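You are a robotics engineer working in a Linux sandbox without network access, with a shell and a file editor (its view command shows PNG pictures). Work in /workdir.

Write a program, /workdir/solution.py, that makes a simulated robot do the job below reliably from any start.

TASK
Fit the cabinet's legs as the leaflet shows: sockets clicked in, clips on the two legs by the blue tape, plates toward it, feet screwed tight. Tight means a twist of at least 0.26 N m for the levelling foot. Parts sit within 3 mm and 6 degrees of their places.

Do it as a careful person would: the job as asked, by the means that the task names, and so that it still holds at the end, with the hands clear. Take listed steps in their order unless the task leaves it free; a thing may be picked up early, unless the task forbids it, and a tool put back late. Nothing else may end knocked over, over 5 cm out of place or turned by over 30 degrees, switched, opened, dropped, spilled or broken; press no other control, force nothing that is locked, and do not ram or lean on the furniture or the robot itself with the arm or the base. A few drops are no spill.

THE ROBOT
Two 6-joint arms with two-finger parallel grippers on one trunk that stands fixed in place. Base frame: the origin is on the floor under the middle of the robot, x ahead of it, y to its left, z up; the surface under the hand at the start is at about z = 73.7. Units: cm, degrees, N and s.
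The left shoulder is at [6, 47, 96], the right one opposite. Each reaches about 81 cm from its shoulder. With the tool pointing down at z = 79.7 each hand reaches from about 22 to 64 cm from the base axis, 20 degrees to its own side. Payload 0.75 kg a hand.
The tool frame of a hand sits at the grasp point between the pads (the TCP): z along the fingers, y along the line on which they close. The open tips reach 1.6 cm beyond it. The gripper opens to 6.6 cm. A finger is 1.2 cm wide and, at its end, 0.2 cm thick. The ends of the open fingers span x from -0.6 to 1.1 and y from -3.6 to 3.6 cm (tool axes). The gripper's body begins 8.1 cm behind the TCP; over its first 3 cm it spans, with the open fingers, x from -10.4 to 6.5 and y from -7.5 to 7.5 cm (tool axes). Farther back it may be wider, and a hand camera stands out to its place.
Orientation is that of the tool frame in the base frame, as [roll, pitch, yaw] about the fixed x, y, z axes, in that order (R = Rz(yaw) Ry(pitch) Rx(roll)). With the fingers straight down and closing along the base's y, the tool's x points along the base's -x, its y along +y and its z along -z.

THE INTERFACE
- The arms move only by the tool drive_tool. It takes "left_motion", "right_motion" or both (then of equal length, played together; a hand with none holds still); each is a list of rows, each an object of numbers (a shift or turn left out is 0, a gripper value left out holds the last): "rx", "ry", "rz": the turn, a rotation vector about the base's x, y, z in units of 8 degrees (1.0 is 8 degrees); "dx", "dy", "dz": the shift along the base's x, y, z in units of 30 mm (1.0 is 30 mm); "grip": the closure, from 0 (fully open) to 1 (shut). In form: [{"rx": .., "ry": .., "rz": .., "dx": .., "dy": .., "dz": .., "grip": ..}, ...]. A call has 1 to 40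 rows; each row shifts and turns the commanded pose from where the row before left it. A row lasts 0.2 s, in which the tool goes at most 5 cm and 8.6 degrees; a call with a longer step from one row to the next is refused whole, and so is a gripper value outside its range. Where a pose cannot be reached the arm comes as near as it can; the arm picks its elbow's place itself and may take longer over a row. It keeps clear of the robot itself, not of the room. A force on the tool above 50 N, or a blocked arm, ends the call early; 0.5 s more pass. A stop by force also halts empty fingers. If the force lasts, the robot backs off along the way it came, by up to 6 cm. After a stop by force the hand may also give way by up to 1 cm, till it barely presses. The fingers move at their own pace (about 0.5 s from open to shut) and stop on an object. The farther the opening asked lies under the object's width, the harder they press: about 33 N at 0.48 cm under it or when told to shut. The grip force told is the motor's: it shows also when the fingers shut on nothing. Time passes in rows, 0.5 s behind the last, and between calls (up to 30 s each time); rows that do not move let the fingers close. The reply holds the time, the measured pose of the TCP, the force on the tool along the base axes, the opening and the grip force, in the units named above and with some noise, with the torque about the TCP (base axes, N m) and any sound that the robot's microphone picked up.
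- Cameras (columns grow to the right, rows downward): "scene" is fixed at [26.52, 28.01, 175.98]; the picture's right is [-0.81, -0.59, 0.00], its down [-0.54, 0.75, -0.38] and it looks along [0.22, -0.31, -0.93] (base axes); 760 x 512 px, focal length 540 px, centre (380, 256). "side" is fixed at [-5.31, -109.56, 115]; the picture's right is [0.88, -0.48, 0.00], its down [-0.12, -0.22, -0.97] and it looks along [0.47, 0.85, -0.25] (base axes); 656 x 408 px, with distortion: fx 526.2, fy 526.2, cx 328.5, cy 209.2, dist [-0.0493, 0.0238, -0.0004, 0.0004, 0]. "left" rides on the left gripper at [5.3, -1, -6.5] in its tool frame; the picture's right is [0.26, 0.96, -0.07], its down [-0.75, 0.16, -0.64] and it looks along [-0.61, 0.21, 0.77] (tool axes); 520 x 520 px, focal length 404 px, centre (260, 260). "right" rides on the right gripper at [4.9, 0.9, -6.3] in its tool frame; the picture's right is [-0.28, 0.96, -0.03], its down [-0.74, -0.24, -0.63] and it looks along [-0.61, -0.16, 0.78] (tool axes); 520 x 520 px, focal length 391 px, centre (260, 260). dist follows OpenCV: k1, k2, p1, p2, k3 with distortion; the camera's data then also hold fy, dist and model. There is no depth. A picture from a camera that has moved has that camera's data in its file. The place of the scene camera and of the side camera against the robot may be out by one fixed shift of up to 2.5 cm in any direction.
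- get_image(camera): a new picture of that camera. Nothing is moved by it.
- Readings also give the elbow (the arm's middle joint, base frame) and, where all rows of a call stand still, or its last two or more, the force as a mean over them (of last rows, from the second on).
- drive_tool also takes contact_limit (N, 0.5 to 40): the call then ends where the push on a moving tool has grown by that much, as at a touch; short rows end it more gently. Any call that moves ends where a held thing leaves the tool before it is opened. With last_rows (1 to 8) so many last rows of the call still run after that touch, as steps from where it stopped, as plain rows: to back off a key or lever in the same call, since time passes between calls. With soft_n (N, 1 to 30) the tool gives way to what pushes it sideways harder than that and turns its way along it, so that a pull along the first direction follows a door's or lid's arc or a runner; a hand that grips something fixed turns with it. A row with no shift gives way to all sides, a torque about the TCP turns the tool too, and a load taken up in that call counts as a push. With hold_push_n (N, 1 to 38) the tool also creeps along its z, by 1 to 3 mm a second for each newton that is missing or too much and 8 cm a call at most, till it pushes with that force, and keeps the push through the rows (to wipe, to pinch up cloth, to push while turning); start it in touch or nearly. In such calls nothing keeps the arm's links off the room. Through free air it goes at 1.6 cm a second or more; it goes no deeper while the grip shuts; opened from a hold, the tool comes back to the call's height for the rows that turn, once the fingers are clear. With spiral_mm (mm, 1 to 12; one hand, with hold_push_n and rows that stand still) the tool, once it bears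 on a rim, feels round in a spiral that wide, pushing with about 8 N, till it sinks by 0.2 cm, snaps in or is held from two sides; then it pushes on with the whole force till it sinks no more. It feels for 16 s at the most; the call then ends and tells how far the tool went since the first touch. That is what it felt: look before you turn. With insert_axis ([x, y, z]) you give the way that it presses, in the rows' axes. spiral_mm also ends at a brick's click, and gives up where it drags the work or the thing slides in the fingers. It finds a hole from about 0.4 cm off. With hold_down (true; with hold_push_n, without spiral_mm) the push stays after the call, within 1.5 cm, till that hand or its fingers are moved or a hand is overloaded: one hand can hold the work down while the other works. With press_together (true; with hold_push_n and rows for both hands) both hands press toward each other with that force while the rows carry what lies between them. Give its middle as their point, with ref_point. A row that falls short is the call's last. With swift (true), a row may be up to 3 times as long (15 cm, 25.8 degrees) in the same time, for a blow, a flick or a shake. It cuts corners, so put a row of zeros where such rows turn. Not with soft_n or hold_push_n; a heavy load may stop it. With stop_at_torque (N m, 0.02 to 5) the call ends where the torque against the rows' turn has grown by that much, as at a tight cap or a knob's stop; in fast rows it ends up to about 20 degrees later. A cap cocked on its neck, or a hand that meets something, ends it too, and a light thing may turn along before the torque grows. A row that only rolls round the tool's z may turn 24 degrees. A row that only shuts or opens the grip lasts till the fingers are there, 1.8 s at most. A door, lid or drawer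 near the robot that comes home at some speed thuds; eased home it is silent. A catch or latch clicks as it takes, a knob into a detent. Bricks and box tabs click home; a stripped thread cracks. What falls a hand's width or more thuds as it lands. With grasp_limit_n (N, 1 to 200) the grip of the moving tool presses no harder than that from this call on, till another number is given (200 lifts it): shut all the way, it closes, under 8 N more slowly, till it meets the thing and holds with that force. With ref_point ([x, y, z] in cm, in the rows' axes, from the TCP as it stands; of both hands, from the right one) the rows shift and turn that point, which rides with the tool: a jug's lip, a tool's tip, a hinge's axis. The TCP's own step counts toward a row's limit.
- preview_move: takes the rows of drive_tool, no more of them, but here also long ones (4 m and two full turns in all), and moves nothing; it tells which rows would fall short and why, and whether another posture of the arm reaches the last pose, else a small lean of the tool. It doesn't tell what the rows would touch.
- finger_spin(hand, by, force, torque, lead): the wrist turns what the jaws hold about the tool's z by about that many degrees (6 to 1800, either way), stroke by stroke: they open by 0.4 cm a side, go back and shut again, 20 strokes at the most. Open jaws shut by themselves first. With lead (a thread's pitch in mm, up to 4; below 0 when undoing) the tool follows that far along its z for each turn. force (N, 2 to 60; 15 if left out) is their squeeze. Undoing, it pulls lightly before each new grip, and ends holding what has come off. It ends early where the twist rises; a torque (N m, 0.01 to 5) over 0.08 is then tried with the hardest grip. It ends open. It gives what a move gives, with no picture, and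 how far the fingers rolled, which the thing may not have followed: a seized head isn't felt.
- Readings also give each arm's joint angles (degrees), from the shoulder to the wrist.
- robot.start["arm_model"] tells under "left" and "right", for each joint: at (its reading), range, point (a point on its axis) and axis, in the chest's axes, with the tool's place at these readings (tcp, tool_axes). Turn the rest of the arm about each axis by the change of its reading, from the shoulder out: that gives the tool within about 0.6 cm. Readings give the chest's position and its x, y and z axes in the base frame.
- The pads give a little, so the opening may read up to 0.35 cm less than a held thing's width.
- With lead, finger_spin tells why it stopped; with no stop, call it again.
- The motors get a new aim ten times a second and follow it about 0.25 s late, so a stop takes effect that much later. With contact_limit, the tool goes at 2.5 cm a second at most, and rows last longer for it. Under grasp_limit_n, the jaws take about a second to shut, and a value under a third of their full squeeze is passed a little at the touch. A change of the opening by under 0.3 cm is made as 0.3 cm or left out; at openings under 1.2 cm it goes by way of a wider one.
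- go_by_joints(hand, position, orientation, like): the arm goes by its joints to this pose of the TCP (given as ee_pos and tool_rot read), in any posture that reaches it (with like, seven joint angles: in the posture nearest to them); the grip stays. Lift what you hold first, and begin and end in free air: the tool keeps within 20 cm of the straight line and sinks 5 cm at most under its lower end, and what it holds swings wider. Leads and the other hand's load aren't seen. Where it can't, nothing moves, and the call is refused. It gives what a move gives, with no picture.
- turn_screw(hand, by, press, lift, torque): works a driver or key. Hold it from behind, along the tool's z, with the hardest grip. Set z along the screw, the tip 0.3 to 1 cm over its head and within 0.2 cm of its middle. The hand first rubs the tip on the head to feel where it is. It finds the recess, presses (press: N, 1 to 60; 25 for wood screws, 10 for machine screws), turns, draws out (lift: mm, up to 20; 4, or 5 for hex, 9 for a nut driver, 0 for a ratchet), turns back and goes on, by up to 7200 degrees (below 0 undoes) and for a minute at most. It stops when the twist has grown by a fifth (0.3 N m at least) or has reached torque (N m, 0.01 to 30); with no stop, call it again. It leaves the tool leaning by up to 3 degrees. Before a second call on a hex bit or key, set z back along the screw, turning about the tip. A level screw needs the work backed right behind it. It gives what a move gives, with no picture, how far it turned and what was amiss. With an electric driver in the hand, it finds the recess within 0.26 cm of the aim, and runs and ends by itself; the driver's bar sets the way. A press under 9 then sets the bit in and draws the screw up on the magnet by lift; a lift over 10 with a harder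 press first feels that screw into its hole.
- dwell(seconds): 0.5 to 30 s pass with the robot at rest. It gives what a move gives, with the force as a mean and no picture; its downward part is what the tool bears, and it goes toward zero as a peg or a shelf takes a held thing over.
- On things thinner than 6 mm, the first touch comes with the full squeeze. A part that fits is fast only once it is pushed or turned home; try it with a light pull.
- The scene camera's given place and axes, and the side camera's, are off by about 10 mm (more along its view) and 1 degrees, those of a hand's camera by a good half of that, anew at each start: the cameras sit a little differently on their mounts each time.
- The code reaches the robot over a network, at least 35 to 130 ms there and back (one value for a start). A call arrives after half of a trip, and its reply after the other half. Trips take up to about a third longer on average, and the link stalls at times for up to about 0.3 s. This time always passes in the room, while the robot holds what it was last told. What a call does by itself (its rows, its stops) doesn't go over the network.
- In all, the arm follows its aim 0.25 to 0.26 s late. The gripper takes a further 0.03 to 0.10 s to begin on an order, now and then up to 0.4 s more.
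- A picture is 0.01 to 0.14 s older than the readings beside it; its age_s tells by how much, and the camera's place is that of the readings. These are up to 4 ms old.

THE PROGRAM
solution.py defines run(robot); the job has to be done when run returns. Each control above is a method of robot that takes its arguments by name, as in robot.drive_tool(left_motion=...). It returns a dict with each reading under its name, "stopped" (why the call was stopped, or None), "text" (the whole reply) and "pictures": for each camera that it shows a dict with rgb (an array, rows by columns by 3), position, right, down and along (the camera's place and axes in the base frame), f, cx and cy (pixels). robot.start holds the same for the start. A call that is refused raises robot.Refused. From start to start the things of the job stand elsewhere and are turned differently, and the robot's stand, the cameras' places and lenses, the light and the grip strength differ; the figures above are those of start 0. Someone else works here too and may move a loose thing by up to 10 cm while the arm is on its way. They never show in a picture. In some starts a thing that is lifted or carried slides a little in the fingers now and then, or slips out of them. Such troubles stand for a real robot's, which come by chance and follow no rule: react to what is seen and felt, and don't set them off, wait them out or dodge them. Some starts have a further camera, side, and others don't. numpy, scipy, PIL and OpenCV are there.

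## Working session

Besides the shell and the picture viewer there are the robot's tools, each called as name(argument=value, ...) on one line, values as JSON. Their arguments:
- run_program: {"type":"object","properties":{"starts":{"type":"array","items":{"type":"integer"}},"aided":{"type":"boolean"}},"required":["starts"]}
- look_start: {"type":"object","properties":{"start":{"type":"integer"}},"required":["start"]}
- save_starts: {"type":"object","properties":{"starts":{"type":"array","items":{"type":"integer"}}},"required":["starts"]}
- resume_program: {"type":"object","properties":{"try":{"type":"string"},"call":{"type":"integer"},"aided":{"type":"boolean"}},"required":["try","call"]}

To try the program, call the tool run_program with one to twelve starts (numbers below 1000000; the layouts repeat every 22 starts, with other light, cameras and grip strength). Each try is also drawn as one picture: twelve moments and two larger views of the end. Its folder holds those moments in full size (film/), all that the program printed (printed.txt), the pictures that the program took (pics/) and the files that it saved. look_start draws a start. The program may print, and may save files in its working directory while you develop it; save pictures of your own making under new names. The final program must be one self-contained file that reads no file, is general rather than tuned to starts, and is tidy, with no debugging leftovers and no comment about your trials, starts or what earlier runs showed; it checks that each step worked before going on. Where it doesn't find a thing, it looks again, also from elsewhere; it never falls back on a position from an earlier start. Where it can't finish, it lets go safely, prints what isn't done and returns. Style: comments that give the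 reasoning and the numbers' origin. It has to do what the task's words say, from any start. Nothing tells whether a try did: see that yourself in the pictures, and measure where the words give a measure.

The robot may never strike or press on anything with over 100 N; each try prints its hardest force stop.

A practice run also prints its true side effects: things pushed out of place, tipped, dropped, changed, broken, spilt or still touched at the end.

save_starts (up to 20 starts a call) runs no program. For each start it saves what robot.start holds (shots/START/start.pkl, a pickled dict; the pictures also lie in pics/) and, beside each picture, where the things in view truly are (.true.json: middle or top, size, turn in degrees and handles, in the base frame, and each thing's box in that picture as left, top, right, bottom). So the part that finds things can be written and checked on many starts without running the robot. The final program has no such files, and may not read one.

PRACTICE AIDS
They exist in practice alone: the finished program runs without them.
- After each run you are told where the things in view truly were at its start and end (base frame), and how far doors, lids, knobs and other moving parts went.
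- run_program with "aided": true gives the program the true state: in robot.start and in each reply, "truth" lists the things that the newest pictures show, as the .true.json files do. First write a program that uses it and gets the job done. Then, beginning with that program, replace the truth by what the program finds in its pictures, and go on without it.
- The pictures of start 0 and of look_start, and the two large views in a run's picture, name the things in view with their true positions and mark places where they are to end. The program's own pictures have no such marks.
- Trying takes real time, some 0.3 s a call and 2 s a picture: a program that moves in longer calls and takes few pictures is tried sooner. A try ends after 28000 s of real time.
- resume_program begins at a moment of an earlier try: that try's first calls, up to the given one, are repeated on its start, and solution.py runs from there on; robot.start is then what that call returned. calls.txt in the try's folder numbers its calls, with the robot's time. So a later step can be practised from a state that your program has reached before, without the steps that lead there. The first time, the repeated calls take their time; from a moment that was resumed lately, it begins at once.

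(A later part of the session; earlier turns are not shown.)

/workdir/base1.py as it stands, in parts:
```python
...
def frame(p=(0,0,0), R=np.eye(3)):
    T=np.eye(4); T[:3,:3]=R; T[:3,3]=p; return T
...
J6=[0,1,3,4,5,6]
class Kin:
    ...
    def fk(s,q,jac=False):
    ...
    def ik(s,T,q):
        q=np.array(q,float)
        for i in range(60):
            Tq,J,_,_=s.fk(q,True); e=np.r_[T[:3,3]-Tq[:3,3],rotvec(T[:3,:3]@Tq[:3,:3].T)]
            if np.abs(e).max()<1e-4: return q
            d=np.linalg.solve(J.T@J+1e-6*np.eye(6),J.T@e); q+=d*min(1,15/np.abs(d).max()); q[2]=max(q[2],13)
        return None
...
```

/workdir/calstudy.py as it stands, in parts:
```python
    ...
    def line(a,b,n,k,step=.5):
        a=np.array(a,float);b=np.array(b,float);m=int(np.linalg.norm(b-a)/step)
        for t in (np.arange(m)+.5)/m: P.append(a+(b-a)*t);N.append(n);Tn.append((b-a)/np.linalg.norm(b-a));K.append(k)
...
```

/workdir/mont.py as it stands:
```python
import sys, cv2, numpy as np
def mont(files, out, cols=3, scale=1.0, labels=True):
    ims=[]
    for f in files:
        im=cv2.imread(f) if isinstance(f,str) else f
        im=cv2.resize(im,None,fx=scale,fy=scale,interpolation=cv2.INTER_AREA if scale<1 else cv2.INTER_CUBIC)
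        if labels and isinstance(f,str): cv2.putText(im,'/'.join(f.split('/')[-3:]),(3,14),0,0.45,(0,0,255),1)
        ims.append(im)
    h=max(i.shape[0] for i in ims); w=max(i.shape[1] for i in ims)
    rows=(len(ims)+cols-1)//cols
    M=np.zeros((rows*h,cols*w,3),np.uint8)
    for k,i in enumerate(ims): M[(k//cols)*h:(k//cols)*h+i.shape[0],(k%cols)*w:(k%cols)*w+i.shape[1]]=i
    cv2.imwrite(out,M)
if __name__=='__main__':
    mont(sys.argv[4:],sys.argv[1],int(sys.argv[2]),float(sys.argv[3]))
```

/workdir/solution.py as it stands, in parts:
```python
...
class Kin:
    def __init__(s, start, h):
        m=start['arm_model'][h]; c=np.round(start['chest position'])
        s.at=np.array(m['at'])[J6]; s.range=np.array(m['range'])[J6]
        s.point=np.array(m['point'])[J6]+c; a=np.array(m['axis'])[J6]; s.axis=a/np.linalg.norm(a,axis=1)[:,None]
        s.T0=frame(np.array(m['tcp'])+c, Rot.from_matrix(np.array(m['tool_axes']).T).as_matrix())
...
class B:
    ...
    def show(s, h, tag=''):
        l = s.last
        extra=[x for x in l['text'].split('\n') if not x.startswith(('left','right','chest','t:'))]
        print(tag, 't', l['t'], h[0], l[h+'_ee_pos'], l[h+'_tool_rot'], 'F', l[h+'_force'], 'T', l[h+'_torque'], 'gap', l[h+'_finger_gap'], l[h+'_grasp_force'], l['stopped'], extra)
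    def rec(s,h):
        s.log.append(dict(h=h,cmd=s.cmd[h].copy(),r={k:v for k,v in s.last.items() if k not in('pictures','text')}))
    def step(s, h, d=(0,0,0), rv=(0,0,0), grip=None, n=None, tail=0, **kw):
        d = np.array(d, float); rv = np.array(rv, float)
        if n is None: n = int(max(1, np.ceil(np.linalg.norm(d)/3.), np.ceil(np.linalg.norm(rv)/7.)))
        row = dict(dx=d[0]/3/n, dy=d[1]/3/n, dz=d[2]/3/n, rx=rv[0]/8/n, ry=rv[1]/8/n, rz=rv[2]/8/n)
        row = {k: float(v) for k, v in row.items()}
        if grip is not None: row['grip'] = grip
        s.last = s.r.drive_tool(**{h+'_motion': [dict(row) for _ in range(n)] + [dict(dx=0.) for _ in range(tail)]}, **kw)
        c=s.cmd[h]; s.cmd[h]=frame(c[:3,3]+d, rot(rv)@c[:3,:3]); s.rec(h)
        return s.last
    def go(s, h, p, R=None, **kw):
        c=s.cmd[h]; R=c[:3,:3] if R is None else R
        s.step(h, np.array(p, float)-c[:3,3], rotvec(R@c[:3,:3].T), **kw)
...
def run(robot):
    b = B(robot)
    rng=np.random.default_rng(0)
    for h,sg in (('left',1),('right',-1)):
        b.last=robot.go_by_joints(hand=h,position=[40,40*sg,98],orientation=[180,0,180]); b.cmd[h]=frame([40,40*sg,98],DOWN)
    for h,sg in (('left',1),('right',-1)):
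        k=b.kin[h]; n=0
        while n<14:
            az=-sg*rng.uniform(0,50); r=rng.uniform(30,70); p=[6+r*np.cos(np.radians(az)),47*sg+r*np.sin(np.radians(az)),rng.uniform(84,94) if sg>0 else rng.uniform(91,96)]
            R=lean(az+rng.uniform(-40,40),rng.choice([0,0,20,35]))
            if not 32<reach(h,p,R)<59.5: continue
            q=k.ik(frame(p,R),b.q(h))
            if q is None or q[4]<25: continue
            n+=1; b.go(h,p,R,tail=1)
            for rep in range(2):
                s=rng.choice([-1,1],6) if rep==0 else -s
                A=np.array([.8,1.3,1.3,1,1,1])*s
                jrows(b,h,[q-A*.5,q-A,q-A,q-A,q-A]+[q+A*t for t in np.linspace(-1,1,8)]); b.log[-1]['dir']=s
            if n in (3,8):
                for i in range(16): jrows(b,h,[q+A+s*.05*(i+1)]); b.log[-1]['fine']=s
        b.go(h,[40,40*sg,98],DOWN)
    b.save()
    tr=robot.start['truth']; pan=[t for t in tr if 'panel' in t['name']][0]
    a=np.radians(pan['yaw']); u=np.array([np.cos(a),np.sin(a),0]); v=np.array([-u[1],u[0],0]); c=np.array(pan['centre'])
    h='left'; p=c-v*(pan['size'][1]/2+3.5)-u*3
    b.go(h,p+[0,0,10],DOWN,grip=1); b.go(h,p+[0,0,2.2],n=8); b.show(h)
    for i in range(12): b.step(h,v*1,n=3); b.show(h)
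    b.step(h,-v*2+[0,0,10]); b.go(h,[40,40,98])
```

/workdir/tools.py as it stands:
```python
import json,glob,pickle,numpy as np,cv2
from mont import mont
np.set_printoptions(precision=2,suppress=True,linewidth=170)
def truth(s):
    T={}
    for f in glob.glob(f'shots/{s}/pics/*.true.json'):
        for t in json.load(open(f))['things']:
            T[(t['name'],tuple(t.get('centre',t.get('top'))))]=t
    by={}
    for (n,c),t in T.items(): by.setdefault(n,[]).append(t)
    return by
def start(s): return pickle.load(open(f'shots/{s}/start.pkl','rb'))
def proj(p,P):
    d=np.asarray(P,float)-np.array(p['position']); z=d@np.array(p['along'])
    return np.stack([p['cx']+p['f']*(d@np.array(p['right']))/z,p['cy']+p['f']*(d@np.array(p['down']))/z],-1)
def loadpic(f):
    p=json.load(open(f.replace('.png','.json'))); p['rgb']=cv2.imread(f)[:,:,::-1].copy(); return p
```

```bash
cd /workdir; cat > sag.py <<'E'
from tools import *
from base1 import *
import sys
for run in sys.argv[1:]:
  L=pickle.load(open(run+'/log.pkl','rb'))
  for h in('left','right'):
    k=Kin(start(int(run.split('start')[1])),h); E=[];D=[];G=[];F=[]
    for x in L:
        if x['h']!=h or not('dir' in x or 'fine' in x): continue
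        r=x['r']; T=frame(r[h+'_ee_pos'],Rot.from_euler('xyz',r[h+'_tool_rot'],degrees=True).as_matrix()); q=k.ik(T,np.array(r[h+'_joint angles'])[J6]); qc=k.ik(x['cmd'],q)
        if 'fine' in x: F.append((qc-q)*x['fine']); continue
        T,J,A,P=k.fk(q,True)
        pts=[((P[1]+P[2])/2,.8,1),((P[2]+P[4])/2,.7,2),(P[4]+.45*(T[:3,3]-P[4]),.9,5)]
        G.append([sum(m*np.dot(A[j],np.cross(c-P[j],[0,0,-.0981])) for c,m,l in pts if l>=j) for j in range(6)]); E.append(qc-q); D.append(x['dir'])
    E,D,G,F=map(np.array,(E,D,G,F)); print(run,h)
    for j in range(6):
        A=np.c_[G[:,j],D[:,j],D[:,j]*abs(G[:,j]),np.ones(len(G))]; c=np.linalg.solve(A.T@A+1e-2*np.eye(4),A.T@E[:,j]); print('  ',j,np.round(c,3).tolist(),'res %.2f'%np.std(E[:,j]-A@c),'G',np.percentile(G[:,j],[0,100]),'fine sd %.2f %.2f'%(F[:16,j].std(),F[16:,j].std()))
print(F[:16].T)
E
python3 sag.py $(ls -d runs/*|tail -2)
```

```text
runs/007_start12 left
   0 [0.0, 0.299, 0.0, 0.001] res 0.10 G [0. 0.] fine sd 0.06 0.05
   1 [-0.138, 0.1, 0.089, -0.184] res 0.15 G [4.18 8.82] fine sd 0.10 0.16
   2 [-0.268, -0.15, 0.169, 0.302] res 0.26 G [2.83 3.82] fine sd 0.09 0.26
   3 [-0.443, 0.118, 0.267, -0.067] res 0.15 G [-0.29  0.17] fine sd 0.08 0.16
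   4 [-0.877, 0.168, 0.113, 0.073] res 0.20 G [-0.06  0.43] fine sd 0.08 0.21
   5 [0.011, 0.306, -0.014, -0.022] res 0.21 G [-0.  0.] fine sd 0.22 0.14
runs/007_start12 right
   0 [0.0, 0.366, 0.0, -0.113] res 0.11 G [0. 0.] fine sd 0.09 0.06
   1 [-0.097, -0.116, 0.117, -0.372] res 0.13 G [5.87 9.04] fine sd 0.12 0.15
   2 [-0.719, -0.309, 0.197, 1.706] res 0.27 G [3.35 3.95] fine sd 0.13 0.19
   3 [0.476, 0.125, 0.3, 0.107] res 0.14 G [-0.22  0.26] fine sd 0.09 0.16
   4 [0.453, -0.001, 0.406, 0.136] res 0.22 G [-0.05  0.42] fine sd 0.15 0.23
   5 [-0.009, 0.26, 0.001, -0.002] res 0.21 G [-0.  0.] fine sd 0.10 0.14
runs/007_start6 left
   0 [0.0, 0.252, 0.0, 0.008] res 0.09 G [0. 0.] fine sd 0.08 0.05
   1 [-0.171, 0.094, 0.09, 0.037] res 0.14 G [4.17 8.82] fine sd 0.08 0.09
   2 [0.049, 0.449, -0.03, -0.762] res 0.24 G [2.82 3.82] fine sd 0.09 0.15
   3 [-0.577, 0.226, -0.135, -0.065] res 0.10 G [-0.29  0.17] fine sd 0.16 0.13
   4 [-0.434, 0.178, -0.307, 0.034] res 0.21 G [-0.06  0.43] fine sd 0.12 0.11
   5 [-0.01, 0.302, -0.008, 0.042] res 0.20 G [-0.  0.] fine sd 0.20 0.13
runs/007_start6 right
   0 [0.0, 0.235, 0.0, -0.108] res 0.10 G [0. 0.] fine sd 0.06 0.06
   1 [-0.044, -0.292, 0.143, -0.691] res 0.18 G [5.87 9.02] fine sd 0.12 0.06
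   2 [-0.53, -1.313, 0.495, 0.978] res 0.40 G [3.35 3.96] fine sd 0.14 0.11
   3 [-0.294, 0.116, -0.317, 0.08] res 0.19 G [-0.22  0.26] fine sd 0.08 0.14
   4 [-0.093, 0.073, 0.142, 0.212] res 0.33 G [-0.05  0.43] fine sd 0.16 0.11
   5 [0.003, 0.282, -0.007, 0.002] res 0.24 G [-0.  0.] fine sd 0.15 0.12
[[ 0.17  0.19  0.19  0.12  0.07  0.1   0.03  0.04  0.14  0.19  0.08  0.12  0.02  0.12  0.16  0.21]
 [-0.2  -0.29 -0.21 -0.3  -0.29 -0.24 -0.26 -0.48 -0.57 -0.53 -0.54 -0.49 -0.4  -0.45 -0.42 -0.35]
 [-0.3  -0.25 -0.53 -0.46 -0.39 -0.34 -0.27 -0.25 -0.18 -0.2  -0.03  0.   -0.23 -0.22 -0.15 -0.41]
 [ 0.03  0.1   0.01  0.03  0.14  0.19  0.24 -0.01  0.    0.03  0.14  0.19  0.24  0.01  0.06  0.04]
 [-0.12 -0.07 -0.31 -0.15 -0.2  -0.14 -0.15  0.15  0.3   0.12  0.15  0.18 -0.01 -0.06 -0.   -0.17]
 [ 0.51  0.59  0.25  0.01  0.17  0.14  0.21  0.22  0.11  0.15  0.27  0.34  0.43  0.26  0.32  0.34]]
```

```bash
cd /workdir
mkdir -p src exp; cat > src/10_geometry.py <<'E'
import itertools

import cv2
import numpy as np
from scipy.ndimage import map_coordinates
from scipy.optimize import least_squares
from scipy.spatial.transform import Rotation

# ---------------------------------------------------------------------------
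# Geometry. Poses are 4 x 4 matrices; lengths are in cm, angles in degrees.
# ---------------------------------------------------------------------------

UP = np.array([0.0, 0.0, 1.0])
DOWN = np.diag([-1.0, 1.0, -1.0])  # the tool's axes with the fingers straight down
norm = np.linalg.norm
inv = np.linalg.inv


def rot(vector):
    return cv2.Rodrigues(np.radians(np.asarray(vector, float)))[0]


def rotvec(matrix):
    return np.degrees(Rotation.from_matrix(matrix[:3, :3]).as_rotvec())


def rot_y(angle):
    return rot([0, angle, 0])


def rot_z(angle):
    return rot([0, 0, angle])


def frame(position=(0, 0, 0), axes=np.eye(3)):
    pose = np.eye(4)
    pose[:3, :3], pose[:3, 3] = axes, position
    return pose


def upright(position, yaw):
    return frame(position, rot_z(yaw))


def from_six(six):
    return frame(six[:3], rot(six[3:]))


def to_six(pose):
    return np.r_[pose[:3, 3], rotvec(pose)]


def carry(pose, points):
    return np.asarray(points, float) @ pose[:3, :3].T + pose[:3, 3]


def shifted(pose, shift):
    return frame(pose[:3, 3] + shift, pose[:3, :3])


def raised(pose, height):
    return shifted(pose, UP * height)


def turned(pose, centre, angle):
    """The pose turned about the plumb line through centre."""
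    return upright(centre, angle) @ frame(-np.asarray(centre)) @ pose


def between(a, b, share):
    turn = rotvec(b[:3, :3] @ a[:3, :3].T)
    return frame(a[:3, 3] + (b[:3, 3] - a[:3, 3]) * share, rot(turn * share) @ a[:3, :3])


def heading(vector):
    return float(np.degrees(np.arctan2(vector[1], vector[0])))


def toward(angle):
    return rot_z(angle)[:, 0]


def yaw_of(pose):
    return heading(pose[:3, 0])


def tilt_of(pose):
    return float(np.degrees(np.arccos(np.clip(pose[2, 2], -1, 1))))


def wrap(angle, period=360.0):
    return (angle + period / 2) % period - period / 2


def unit(vector):
    return vector / np.maximum(norm(vector, axis=-1, keepdims=True), 1e-9)


def leaning(azimuth, lean):
    """Tool axes with the fingers swung up from plumb by lean, toward azimuth."""
    return rot_z(azimuth) @ rot_y(-lean) @ DOWN


class Trouble(Exception):
    """A step that didn't work; its text says which."""


E
cat > src/20_arm.py <<'E'
# ---------------------------------------------------------------------------
# The arms
# ---------------------------------------------------------------------------

JOINTS = [0, 1, 3, 4, 5, 6]  # the third of the seven readings is a joint that can't move
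STRAIGHTEST = 17.0  # least bend of the elbow: straighter gains under 0.7 cm and is singular
# The servos, measured as command minus reading in slow free moves and in touch:
LINK_WEIGHTS = (7.8, 6.9, 8.8)  # N: upper arm, forearm, hand
SAG = np.array([0, 0.165, 0.17, 0.4, 0.4, 0])  # degrees per N m of that weight
STICTION = np.array([0.28, 0.05, 0.4, 0.15, 0.15, 0.29])  # degrees; see Arm.stiction
STIFFNESS = np.array([0.75, 4.6, 4.0, 1.4, 1.4, 0.18])  # N m per degree


class Link:
    """The robot, its newest readings and the sounds heard."""

    def __init__(self, robot):
        self.robot, self.last, self.heard = robot, robot.start, ""

    def call(self, control, **arguments):
        self.last = getattr(self.robot, control)(**arguments)
        self.heard += " ".join(line for line in self.last["text"].lower().split("\n")
                               if not line.startswith(("left", "right", "chest", "t:")))
        return self.last

    def picture(self, camera):
        return self.robot.get_image(camera=camera)["pictures"][camera]


class Arm:
    """One arm: its kinematics as read and as they truly are, and moves that allow for its soft joints."""

    def __init__(self, link, side):
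        self.link, self.side = link, side
        start = link.robot.start
        model = start["arm_model"][side]
        points = np.array(model["point"]) + np.round(start["chest position"], 1)
        self.shoulder = points[1]
        upper, fore = points[3] - points[1], points[5] - points[3]
        self.lengths = norm(upper), norm(fore), norm(np.subtract(model["tcp"], model["point"][5]))
        self.crook = np.degrees(np.arccos(unit(upper) @ unit(fore))) - model["at"][3]
        self.sense = np.sign(model["axis"][0][2])  # the left arm counts its three rolls backward
        self.limits = np.array(model["range"])[JOINTS]
        self.bracket = inv(self.forward(np.array(model["at"])[JOINTS])) @ camera_pose(start["pictures"][side])
        # What calibration finds: the joints' zero errors, the arm's true base, the camera's true seat.
        self.zero, self.base, self.mount = np.zeros(6), np.eye(4), self.bracket
        self.command = self.forward(self.q)  # rows are relative, so their sum is kept here
        self.trim = np.zeros(6)  # what the servo model misses; learnt while settling
        self.drift = np.zeros(6)  # the way in which each joint was last driven
        self.held = None

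    # Kinematics

    def chain(self, q):
        """The tool's pose, and each joint's axis and a point on it."""
        waist = rot_z(self.sense * q[0])
        elbow = self.shoulder + waist @ rot_y(q[1] - self.crook)[:, 2] * self.lengths[0]
        fore = waist @ rot_y(q[1] + q[2]) @ rot_z(self.sense * q[3])
        wrist = elbow + fore[:, 2] * self.lengths[1]
        hand = fore @ rot_y(q[4]) @ rot_z(self.sense * q[5])
        axes = [UP * self.sense, waist[:, 1], waist[:, 1],
                fore[:, 2] * self.sense, fore[:, 1], hand[:, 2] * self.sense]
        points = [self.shoulder, self.shoulder, elbow, wrist, wrist, wrist]
        return frame(wrist + hand[:, 2] * self.lengths[2], hand), np.array(axes), np.array(points)

    def forward(self, q):
        return self.chain(q)[0]

    def span(self, bend):
        upper, fore, _ = self.lengths
        return np.sqrt(upper ** 2 + fore ** 2 + 2 * upper * fore * np.cos(np.radians(bend)))

    def slack(self, pose):
        """How much farther than this true pose the arm could stretch."""
        wrist = pose[:3, 3] - pose[:3, 2] * self.lengths[2]
        return self.span(STRAIGHTEST) - norm(wrist - carry(self.base, self.shoulder))

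    def joints(self, pose):
        """The readings at which the tool truly has this pose, or comes nearest to it."""
        pose = inv(self.base) @ pose
        upper, fore, hand = self.lengths
        wrist = pose[:3, 3] - pose[:3, 2] * hand - self.shoulder
        span = min(norm(wrist), self.span(STRAIGHTEST - 3))
        bend = np.arccos((span ** 2 - upper ** 2 - fore ** 2) / (2 * upper * fore))
        rise = np.arctan2(norm(wrist[:2]), wrist[2]) - np.arctan2(fore * np.sin(bend), upper + fore * np.cos(bend))
        waist = heading(wrist)
        rest = (rot_z(waist) @ rot_y(np.degrees(rise + bend))).T @ pose[:3, :3]
        roll, pitch = heading(rest[:, 2]), tilt_of(rest)
        spin = yaw_of((rot_z(roll) @ rot_y(pitch)).T @ rest)
        return np.array([self.sense * waist, np.degrees(rise) + self.crook, np.degrees(bend) - self.crook,
                         self.sense * roll, pitch, self.sense * spin]) - self.zero

    def outward(self, point):
        return heading(point[:2] - self.shoulder[:2])

    # Readings

    def reading(self, name):
        return np.array(self.link.last[f"{self.side}_{name}"], float)

    @property
    def q(self):
        """The joints. They are told to 0.1 degree (1 mm at the tool), so the finer pose reading refines them."""
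        q = self.reading("joint angles")[JOINTS]
        pose, axes, points = self.chain(q)
        read = Rotation.from_euler("xyz", self.reading("tool_rot"), degrees=True).as_matrix()
        rates = np.vstack([5 * np.radians(np.cross(axes, pose[:3, 3] - points)).T, axes.T, np.eye(6)])
        gaps = np.r_[5 * (self.reading("ee_pos") - pose[:3, 3]), rotvec(read @ pose[:3, :3].T), np.zeros(6)]
        return q + np.linalg.lstsq(rates, gaps, rcond=None)[0]

    @property
    def tool(self):
        return self.base @ self.forward(self.q + self.zero)

    @property
    def gap(self):
        return float(self.reading("finger_gap"))

    # The servos

    def weight_torques(self, q):
        pose, axes, points = self.chain(q)
        middles = [(points[1] + points[2]) / 2, (points[2] + points[3]) / 2, 0.55 * points[3] + 0.45 * pose[:3, 3]]
        torques = np.zeros(6)
        for middle, weight, count in zip(middles, LINK_WEIGHTS, (2, 3, 6)):
            torques[:count] -= weight * np.cross(axes, middle - points)[:count, 2]
        return torques

    def aim(self, q, drift, push=None):
        """The joint command that rests at q when driven the ways of drift, and pushes there with a force."""
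        torques = self.weight_torques(q)
        stiction = STICTION + [0, 0.095 * abs(torques[1]), 0, 0, 0, 0]  # the shoulder's grows with its load
        command = q - SAG * torques + stiction * drift + self.trim
        if push is not None:
            pose, axes, points = self.chain(q)
            command += np.cross(axes, pose[:3, 3] - points) @ push / 100 / STIFFNESS
        return command

    def rows(self, commands, grip=None):
        rows = []
        for q in commands:
            first, goal = self.command, self.forward(q)
            turn = norm(rotvec(goal[:3, :3] @ first[:3, :3].T))
            count = int(max(norm(goal[:3, 3] - first[:3, 3]) / 4.9, turn / 8.4)) + 1  # a row's limits
            for i in range(count):
                pose = between(first, goal, (i + 1) / count)
                step = np.r_[(pose[:3, 3] - self.command[:3, 3]) / 3,
                             rotvec(pose[:3, :3] @ self.command[:3, :3].T) / 8]
                rows.append(dict(zip(("dx", "dy", "dz", "rx", "ry", "rz"), step.tolist())))
                self.command = pose
        if grip is not None:
            rows[0]["grip"] = float(np.clip(1 - grip / OPENING, 0, 1))
        return rows

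    def play(self, commands, grip=None, **options):
        rows = self.rows(commands, grip)
        for first in range(0, len(rows), 40):
            reply = self.link.call("drive_tool", **{f"{self.side}_motion": rows[first:first + 40]}, **options)
            if reply["stopped"]:
                return reply["stopped"]
        return None

    def track(self, poses, push=None):
        """Joint commands along true poses, each joint led by its stiction in the way that it has to go."""
        commands, last = [], self.q
        for pose in poses:
            q = self.joints(pose)
            moves = np.abs(q - last) > 0.06
            self.drift = np.where(moves, np.sign(q - last), self.drift * 0.6)
            last = np.where(moves, q, last)
            commands.append(self.aim(q, self.drift, push))
        return commands

    def path(self, goals, pace):
        """Poses, one a row, on straight lines through the goals; pace (cm a row) eases off at both ends."""
        poses = [self.tool] + list(goals)
        lengths = [max(norm(b[:3, 3] - a[:3, 3]), norm(rotvec(b @ inv(a))) * pace / 7.5, 1e-3)
                   for a, b in zip(poses, poses[1:])]
        marks = np.r_[0, np.cumsum(lengths)]
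        count = int(marks[-1] / pace) + 3
        steps = np.minimum(np.minimum(np.arange(count) + 1, (count - np.arange(count)) ** 1.5 / 2.5), 2)
        places = np.interp(np.cumsum(steps) / steps.sum() * marks[-1], marks, np.arange(len(poses)))
        legs = np.minimum(places.astype(int), len(goals) - 1)
        return [between(poses[i], poses[i + 1], place - i) for i, place in zip(legs, places)]

    # Moves

    def move(self, *goals, pace=3.5, grip=None, **options):
        return self.play(self.track(self.path(goals, pace)), grip, **options)

    def settle(self, goal, within=0.06, point=(0, 0, 0), tries=8):
        """Works the tool's point to within that many cm of its goal, sideways. Only in free air."""
        target = self.joints(goal)
        for attempt in range(tries + 1):
            tool, miss = self.tool, target - self.q
            off = carry(goal, point) - carry(tool, point)
            self.trim += 0.6 * np.clip(miss, -1, 1) * np.abs(self.drift)
            near = norm(off[:2]) < within and abs(off[2]) < 2.5 * within
            if near and norm(rotvec(goal @ inv(tool))) < 10 * within or attempt == tries:
                return attempt
            self.drift = np.sign(miss) * (np.abs(miss) > np.array([0.5, 1.5, 1.0, 1.7, 1.7, 4.0]) * within)
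            self.play([self.aim(target, self.drift)])

    def jump(self, goal):
        """Goes to a true pose by an absolute order, after which the command is known exactly."""
        pose = self.forward(self.aim(self.joints(goal), 0))
        angles = Rotation.from_matrix(pose[:3, :3]).as_euler("xyz", degrees=True)
        self.link.call("go_by_joints", hand=self.side, position=pose[:3, 3].tolist(), orientation=angles.tolist(),
                       like=np.insert(self.joints(goal), 2, 0).tolist())
        self.command = pose

    def set_grip(self, opening, **options):
        row = {"grip": float(np.clip(1 - opening / OPENING, 0, 1))}
        self.link.call("drive_tool", **{f"{self.side}_motion": [row, {"dx": 0.0}]}, **options)


OPENING = 6.6


def camera_pose(picture):
    axes = np.array([picture["right"], picture["down"], picture["along"]], float).T
    return frame(picture["position"], Rotation.from_matrix(axes).as_matrix())


E
cat > exp/dev.py <<'E'
import pickle
np.set_printoptions(precision=2, suppress=True, linewidth=170)
def show(a,tag=''):
    l=a.link.last; T=a.tool
    extra=[x for x in l['text'].split('\n') if not x.startswith(('left','right','chest','t:'))]
    print(tag,'t',l['t'],a.side[0],T[:3,3],'z',np.round(np.degrees(T[:2,2]),1),'az %.1f'%(heading(T[:3,1])-90),'F',l[a.side+'_force'],'T',l[a.side+'_torque'],'gap',a.gap,l[a.side+'_grasp_force'],l['stopped'] or '',extra or '')
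NP=[0]
def snap(link,arms,cam,name=''):
    r=link.robot.get_image(camera=cam); NP[0]+=1
    d=dict(r['pictures'][cam]); d['truth']=r.get('truth'); d['tools']={a.side:a.tool for a in arms}; d['cams']={a.side:a.tool@a.mount for a in arms}; d['gaps']={a.side:a.gap for a in arms}; d['cam']=cam
    pickle.dump(d,open('p_%03d_%s_%s.pkl'%(NP[0],cam,name),'wb')); return d
def near(truth,name,p):
    c=[t for t in truth if name in t['name']]
    return min(c,key=lambda t:norm(np.array(t['centre'])[:len(p)]-p)) if c else None
def brief(t): return t and (t['centre'],t['yaw'],t['tilt'],t['foot_top_z'])
E
cat > cal6.py <<'E'
exec(open('src/10_geometry.py').read()+open('src/20_arm.py').read())
from tools import start,pickle
import sys
class R: pass
out={}
for s in (6,12):
  D=pickle.load(open(f'runs/004_start{s}/cal.pkl','rb')); r=R(); r.start=start(s); link=Link(r)
  for h in('left','right'):
    link.last=r.start; a=Arm(link,h); d=[x for x in D if x['h']==h and x['frac']>.85]
    for x in d: link.last=x['p']['r']; x['q']=a.q; x['L']=np.linalg.cholesky(inv(inv(x['H'])+np.diag([.02]*3+[.04]*3)**2)).T
    print(a.lengths,a.crook,np.abs([to_six(inv(camera_pose(x['p']))@a.forward(x['q'])@a.bracket) for x in d]).max(0), np.abs([a.joints(a.forward(x['q']))-x['q'] for x in d]).max(),np.abs([x['q']-np.array(x['p']['r'][h+'_joint angles'])[J] for x in d for J in [JOINTS]]).max(0))
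    f=lambda v:np.r_[np.concatenate([x['L']@to_six(inv(x['T'])@frame(a.shoulder)@from_six(v[12:])@frame(-a.shoulder)@a.forward(x['q']+v[:6])@a.bracket@from_six(v[6:12])) for x in d]),v/2]
    v=least_squares(f,np.zeros(18)).x; print(v.round(2)); out[s,h]=v.round(3).tolist()
open('exp/cal.py','w').write('CAL='+repr(out)+'''
def setcal(a,s):
    v=np.array(CAL[s,a.side]); a.zero=v[:6]; a.mount=a.bracket@from_six(v[6:12]); a.base=frame(a.shoulder)@from_six(v[12:])@frame(-a.shoulder)
''')
E
python3 cal6.py
cat > exp/e1.py <<'E'
def run(robot):
    link=Link(robot); L,R=arms=Arm(link,'left'),Arm(link,'right'); tr=robot.start['truth']
    for a in arms: setcal(a,6)
    L.jump(frame([40,35,95],DOWN)); R.jump(frame([35,-35,97],DOWN))
    def pick(a,t,az,depth,lift):
        G=frame([*t['centre'][:2],t['foot_top_z'][1]-depth],leaning(az,0))
        a.move(raised(G,12),raised(G,4+depth)); print('settle',a.settle(raised(G,4+depth),.1)); snap(link,arms,a.side,'pre')
        a.move(G,pace=1.5); show(a,'down'); print('settle',a.settle(G)); show(a,'at'); snap(link,arms,a.side,'at')
        a.set_grip(0); show(a,'shut'); d=snap(link,arms,a.side,'shut'); print(brief(near(d['truth'],t['name'],a.tool[:3,3])))
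        a.move(raised(G,2.5),pace=.6); show(a,'lift'); a.move(raised(G,lift)); d=snap(link,arms,a.side,'held'); show(a); print(brief(near(d['truth'],t['name'],a.tool[:3,3])))
        return G
    def back(a,G,lift):
        a.move(raised(G,lift),raised(G,2.2)); a.settle(raised(G,2.2)); a.move(G,pace=.4); show(a,'back'); a.set_grip(6.6); a.move(raised(G,lift))
    G=pick(L,near(tr,'socket',[59.8,39.7]),-22,0.2,8)
    L.move(frame([38,8,84],leaning(-22,0))); R.move(frame([35,-35,97],leaning(55,20)),frame([34,2,90],leaning(58,35))); R.move(frame([34,2,83],leaning(58,45))); snap(link,arms,'right','sock')
    L.move(frame([38,8,84],leaning(-112,0))); snap(link,arms,'right','sock')
    R.move(frame([34,-4,93],leaning(58,25)),frame([35,-25,97],DOWN)); back(L,G,8)
    for name,p,dep,z in(('cabinet leg',[38,-24],1.5,90),('foot',[38,-32],-.3,85)):
        G=pick(R,near(tr,name,p),0 if dep>0 else 70,dep,12)
        R.move(frame([38,-8,93],DOWN),frame([38,-8,z],DOWN)); L.move(frame([35,35,97],leaning(-55,20)),frame([33,0,90],leaning(-58,35)),frame([33,0,84],leaning(-58,45))); snap(link,arms,'left',name[-4:].strip())
        R.move(frame([38,-8,z],leaning(35,0))); snap(link,arms,'left',name[-4:].strip())
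        L.move(frame([33,6,93],leaning(-58,25)),frame([35,35,97],DOWN)); R.move(frame([38,-8,93],DOWN)); back(R,G,12)
    snap(link,arms,'scene')
E
cat src/10_geometry.py src/20_arm.py exp/dev.py exp/cal.py exp/e1.py > solution.py
```

```text
(np.float64(30.58959790517031), np.float64(29.996268101215527), np.float64(19.974719021803534)) -11.219989855020486 [0.05 0.05 0.04 0.06 0.07 0.07] 9.237055564881302e-14 [0.07 0.06 0.05 0.06 0.07 0.06]
[-0.11 -0.7   0.34  0.21  1.26 -0.86  0.47 -0.17  0.1  -0.18 -0.42  0.7   0.71  0.03  0.26 -0.18  0.68  0.11]
(np.float64(30.587142723700097), np.float64(29.99917665536839), np.float64(19.97557758864559)) -11.217385772102048 [0.05 0.04 0.02 0.07 0.07 0.05] 4.973799150320701e-14 [0.06 0.09 0.06 0.05 0.08 0.05]
[-0.24 -0.22 -0.33  1.96 -2.46 -0.42 -0.47 -0.59 -0.61  0.02  0.14 -0.38 -0.84 -0.11  0.35  0.28  0.71 -0.24]
(np.float64(30.579875735522542), np.float64(30.00444133790863), np.float64(19.97624088761447)) -11.244079686235239 [0.04 0.03 0.03 0.1  0.09 0.07] 7.815970093361102e-14 [0.06 0.06 0.05 0.07 0.04 0.06]
[ 0.81 -0.51  0.3  -4.16 -1.32  0.93  0.29 -0.19 -0.03  0.15  0.45 -0.84  0.12 -0.01  0.26  0.19  0.59 -0.81]
(np.float64(30.585050269698755), np.float64(29.994029405866762), np.float64(19.974458691038414)) -11.237328551542774 [0.04 0.06 0.03 0.1  0.06 0.07] 7.105427357601002e-14 [0.04 0.06 0.07 0.06 0.08 0.06]
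[-0.75 -0.9   0.23  3.54 -1.4  -0.03 -0.58 -0.3  -0.38 -0.54 -0.08  0.01 -0.53  0.    0.48  0.11  1.15 -0.75]
```

run_program(starts=[6], aided=true)

```text
start 6: the program ran to its end; ended at 253 s after 200 calls; force stops 0; side effects: none; picture: runs/008_start6/film.png
truly, at the start (base frame, cm): cabinet floor panel middle [50.7, 6.6, 74.8], turned -89.0 degrees; cabinet leg middle [38.3, -23.8, 78.8], turned 87.0 degrees; kick board clip middle [38.3, 42.6, 74.8], turned -29.0 degrees; cabinet leg middle [46.3, -24.3, 78.8], turned 1.0 degrees; kick board clip middle [46.9, 37.9, 74.8], turned -101.0 degrees; cabinet leg middle [54.3, -24.8, 78.8], turned -98.0 degrees; cabinet leg middle [62.4, -25.3, 78.8], turned 172.0 degrees; leg socket middle [63.1, 47.8, 76.4], turned -112.0 degrees; levelling foot middle [37.8, -31.7, 75.9], turned 57.0 degrees; leg socket middle [59.8, 39.7, 76.4], turned -112.0 degrees; levelling foot middle [45.8, -32.2, 75.9], turned 96.0 degrees; leg socket middle [71.2, 44.4, 76.4], turned -112.0 degrees; levelling foot middle [53.9, -32.7, 75.9], turned 51.0 degrees; leg socket middle [67.8, 36.4, 76.4], turned -112.0 degrees; levelling foot middle [61.9, -33.2, 75.9], turned -23.0 degrees; leg block middle [50.1, -28.6, 75.0], turned -93.0 degrees
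truly, at the end (base frame, cm): cabinet floor panel middle [50.7, 6.6, 74.8], turned -89.0 degrees; cabinet leg middle [38.3, -23.8, 78.8], turned 87.0 degrees; kick board clip middle [38.3, 42.6, 74.8], turned -29.0 degrees; cabinet leg middle [46.3, -24.3, 78.8], turned 1.0 degrees; kick board clip middle [46.9, 37.9, 74.8], turned -101.0 degrees; cabinet leg middle [54.3, -24.8, 78.8], turned -98.0 degrees; cabinet leg middle [62.4, -25.3, 78.8], turned 172.0 degrees; leg socket middle [63.1, 47.8, 76.4], turned -112.0 degrees; levelling foot middle [37.8, -31.7, 75.9], turned 57.0 degrees; leg socket middle [59.8, 39.7, 76.4], turned -112.0 degrees; levelling foot middle [45.8, -32.2, 75.9], turned 96.0 degrees; leg socket middle [71.2, 44.4, 76.4], turned -112.0 degrees; levelling foot middle [53.9, -32.7, 75.9], turned 51.0 degrees; leg socket middle [67.8, 36.4, 76.4], turned -112.0 degrees; levelling foot middle [61.9, -33.2, 75.9], turned -23.0 degrees
settle 8
down t 25.1 l [-17.73  58.73 156.81] z [ 34.4 -14.4] az -42.0 F [3.0, -0.7, -0.4] T [0.02, 0.09, -0.14] gap 6.61 0.1  
settle 8
at t 31.3 l [-14.53  56.84 154.08] z [ 38.7 -16.1] az -43.5 F [6.4, -1.1, -5.8] T [-0.04, -0.12, 0.09] gap 6.61 0.1  
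shut t 32.7 l [-14.36  56.75 154.15] z [ 38.9 -16.3] az -43.5 F [5.1, -1.6, -5.2] T [-0.03, 0.06, 0.05] gap 0.0 25.2  
([59.8, 39.7, 76.4], -112.0, 0, [74.5, 78.3])
lift t 51.1 l [ -0.58  55.38 167.13] z [38.8  9.6] az -21.3 F [-3.7, 0.9, 2.9] T [-0.02, -0.1, -0.13] gap 0.0 25.8  
 t 54.3 l [  9.93  53.9  159.91] z [49.2 15. ] az 2.7 F [1.8, -0.6, -5.4] T [-0.05, -0.14, -0.06] gap 0.0 25.8  
([59.8, 39.7, 76.4], -112.0, 0, [74.5, 78.3])
back t 97.3 l [ 21.23  61.95 154.74] z [46.8 31. ] az 25.4 F [1.5, 1.0, -3.4] T [-0.09, -0.09, 0.15] gap 0.0 26.5  
settle 8
down t 111.5 r [ -1.15 -64.43 160.87] z [-10.6 -28. ] az 33.8 F [2.8, 0.1, -8.2] T [-0.1, 0.01, -0.03] gap 6.61 0.0  
settle 8
at t 117.8 r [ -0.6  -59.41 154.6 ] z [ -3.6 -20.5] az 29.6 F [-0.1, -2.6, 0.7] T [0.03, -0.1, -0.14] gap 6.61 0.1  
shut t 119.2 r [ -0.5  -59.26 154.68] z [ -3.3 -20.1] az 29.3 F [-1.9, 0.5, 0.8] T [0.05, 0.04, 0.03] gap 0.0 23.0  
([38.3, -23.8, 78.8], 87.0, 0, [74.3, 83.3])
lift t 131.9 r [-14.68 -68.41 135.73] z [-20.2 -43.8] az 51.9 F [4.2, -0.4, -9.3] T [0.0, 0.16, -0.06] gap 0.0 22.3  
 t 133.6 r [-13.6  -63.54 136.19] z [-28.3 -44.4] az 48.6 F [-2.4, -1.6, 6.3] T [0.05, -0.15, -0.09] gap 0.0 22.9  
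([38.3, -23.8, 78.8], 87.0, 0, [74.3, 83.3])
back t 182.8 r [ -5.78 -47.05 113.72] z [16.6  4.3] az 17.2 F [2.9, 1.4, -5.2] T [-0.11, 0.12, 0.12] gap 0.0 22.5  
settle 8
down t 207.0 r [-41.54 -64.14 109.07] z [  8.5 -12. ] az 44.8 F [-13.0, -3.5, 3.1] T [0.0, -0.11, -0.09] gap 6.59 0.0  
settle 8
at t 213.0 r [-40.21 -66.2  107.07] z [ 11.  -11.6] az 39.8 F [-21.4, -5.9, 6.8] T [-0.04, -0.08, 0.13] gap 6.59 0.0  
shut t 214.4 r [-40.19 -66.21 107.08] z [ 11.  -11.6] az 39.7 F [-19.5, -4.9, 5.7] T [-0.01, 0.06, 0.04] gap 0.0 22.9  
([37.8, -31.7, 75.9], 57.0, 0, [74.3, 77.6])
lift t 221.5 r [-27.75 -60.98 110.08] z [23.2  3.6] az 44.7 F [-12.7, -4.5, 3.9] T [-0.14, 0.09, 0.03] gap 0.0 23.0  
 t 223.0 r [-27.58 -60.85 109.88] z [23.4  5.1] az 44.7 F [-0.7, -0.6, 0.3] T [-0.09, 0.13, -0.06] gap 0.0 23.3  
([37.8, -31.7, 75.9], 57.0, 0, [74.3, 77.6])
back t 248.5 r [-18.61 -54.29  88.05] z [55.4 12.7] az 15.3 F [-8.2, -3.0, -6.2] T [0.09, 0.17, 0.0] gap 0.0 23.1
```

```bash
cd /workdir; R=$(ls -d runs/*|tail -1); cat > mp.py <<'E'
import sys,pickle,cv2
from mont import mont
ims=[]
for f in sys.argv[3:]:
    im=pickle.load(open(f,'rb'))['rgb'][:,:,::-1].copy(); cv2.putText(im,f.split('/')[-1],(3,20),0,.7,(0,0,255),2); ims.append(im)
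mont(ims,'v/a.png',int(sys.argv[1]),float(sys.argv[2]))
E
python3 mp.py 4 0.9 $(ls $R/p_*{shut,held,sock,leg,foot}.pkl | sort)
```

```text
(no output)
```

View /workdir/v/a.png

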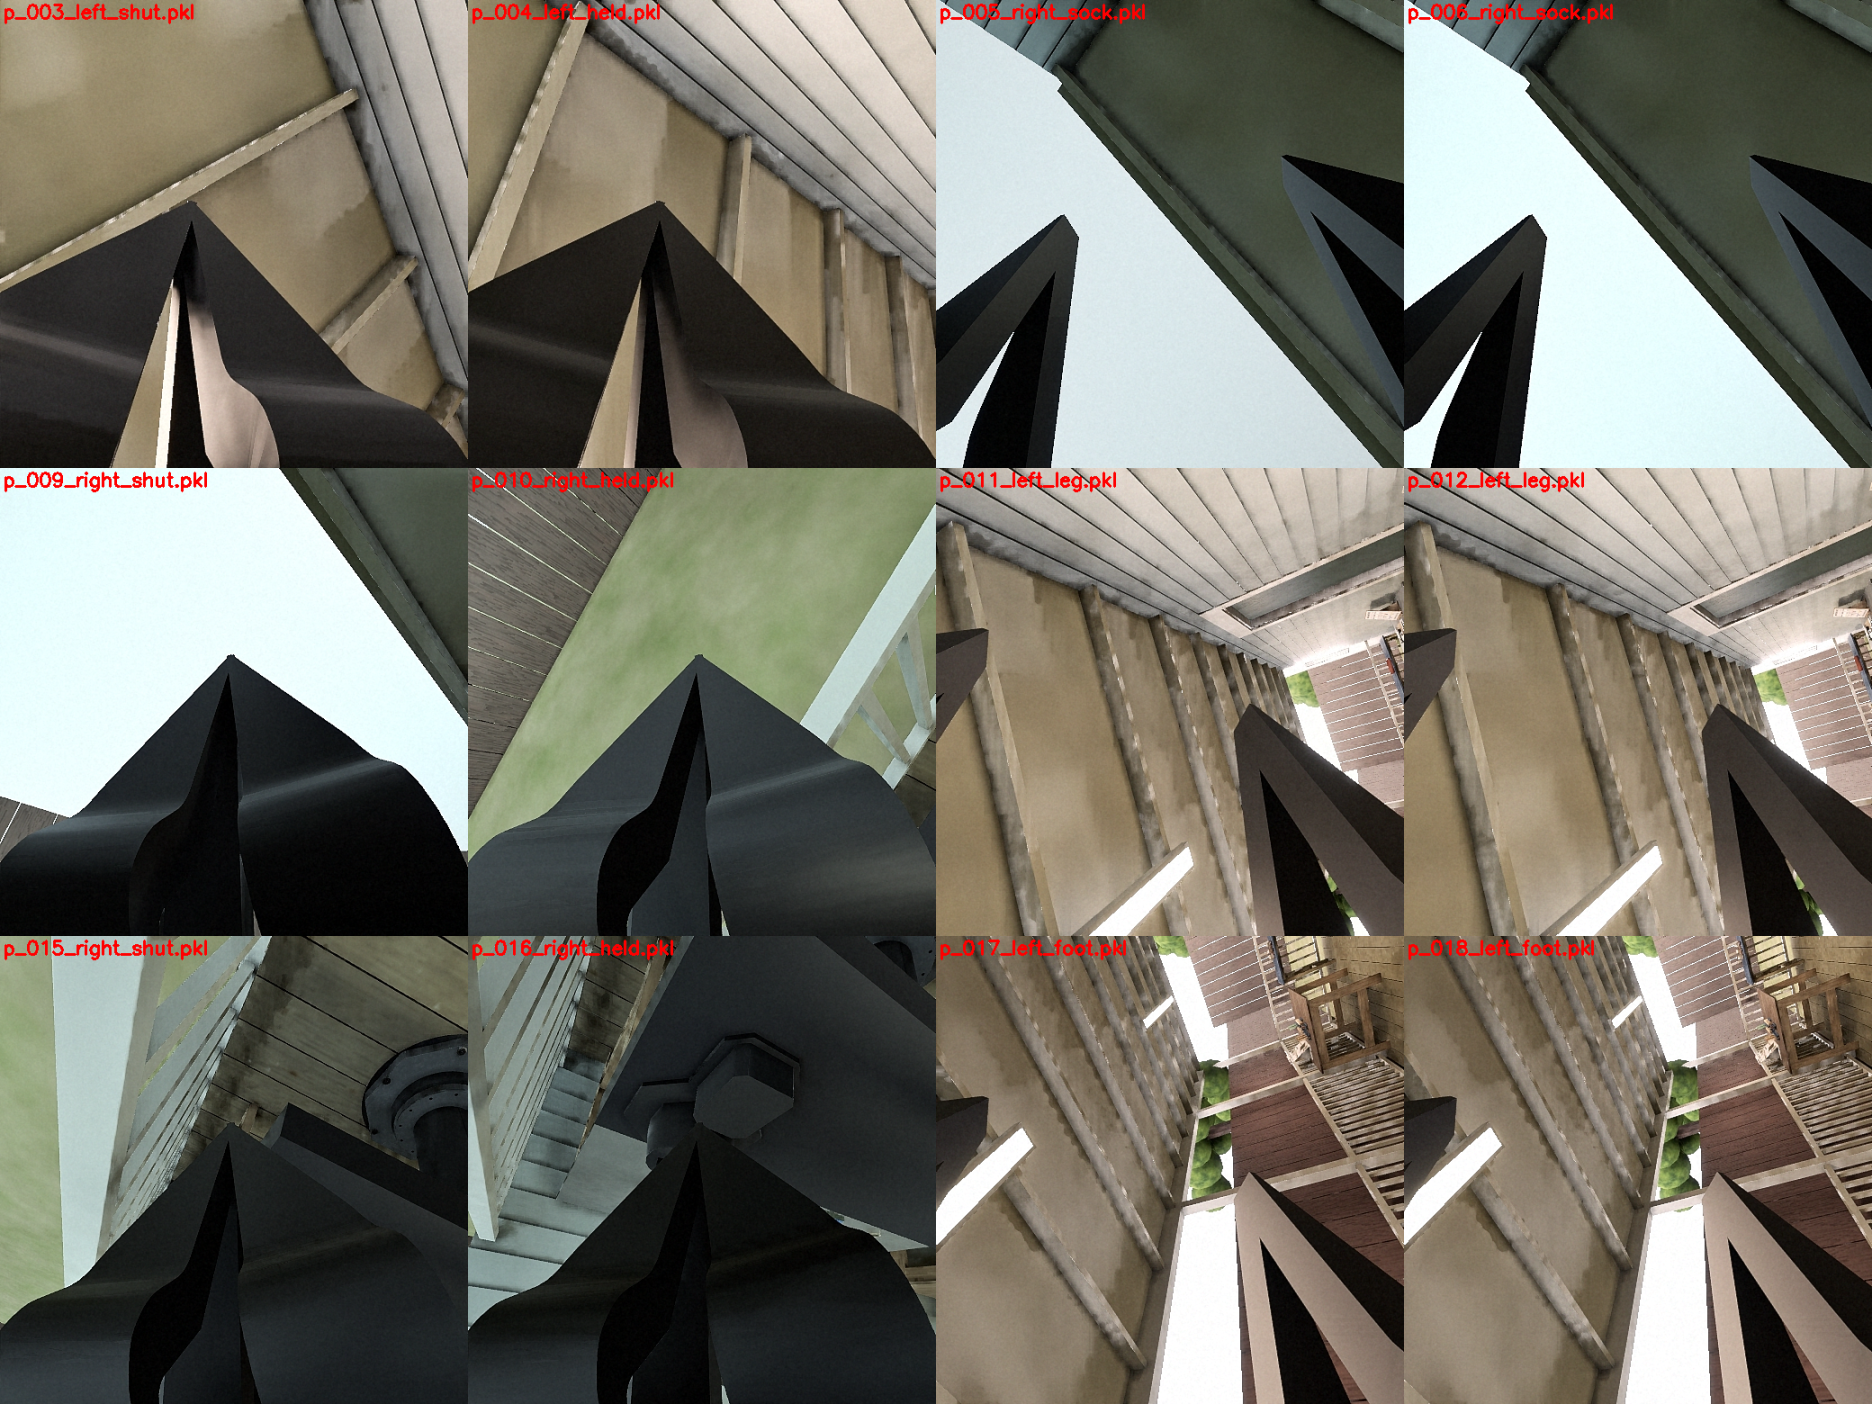

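```bash
cd /workdir; sed -i 's|torques\[:count\] -= weight \* np.cross(axes, middle - points)\[:count, 2\]|torques[:count] -= weight * np.cross(axes, middle - points)[:count, 2] / 100|' src/20_arm.py; cat src/10_geometry.py src/20_arm.py exp/dev.py exp/cal.py exp/e1.py > solution.py
```

```text
(no output)
```

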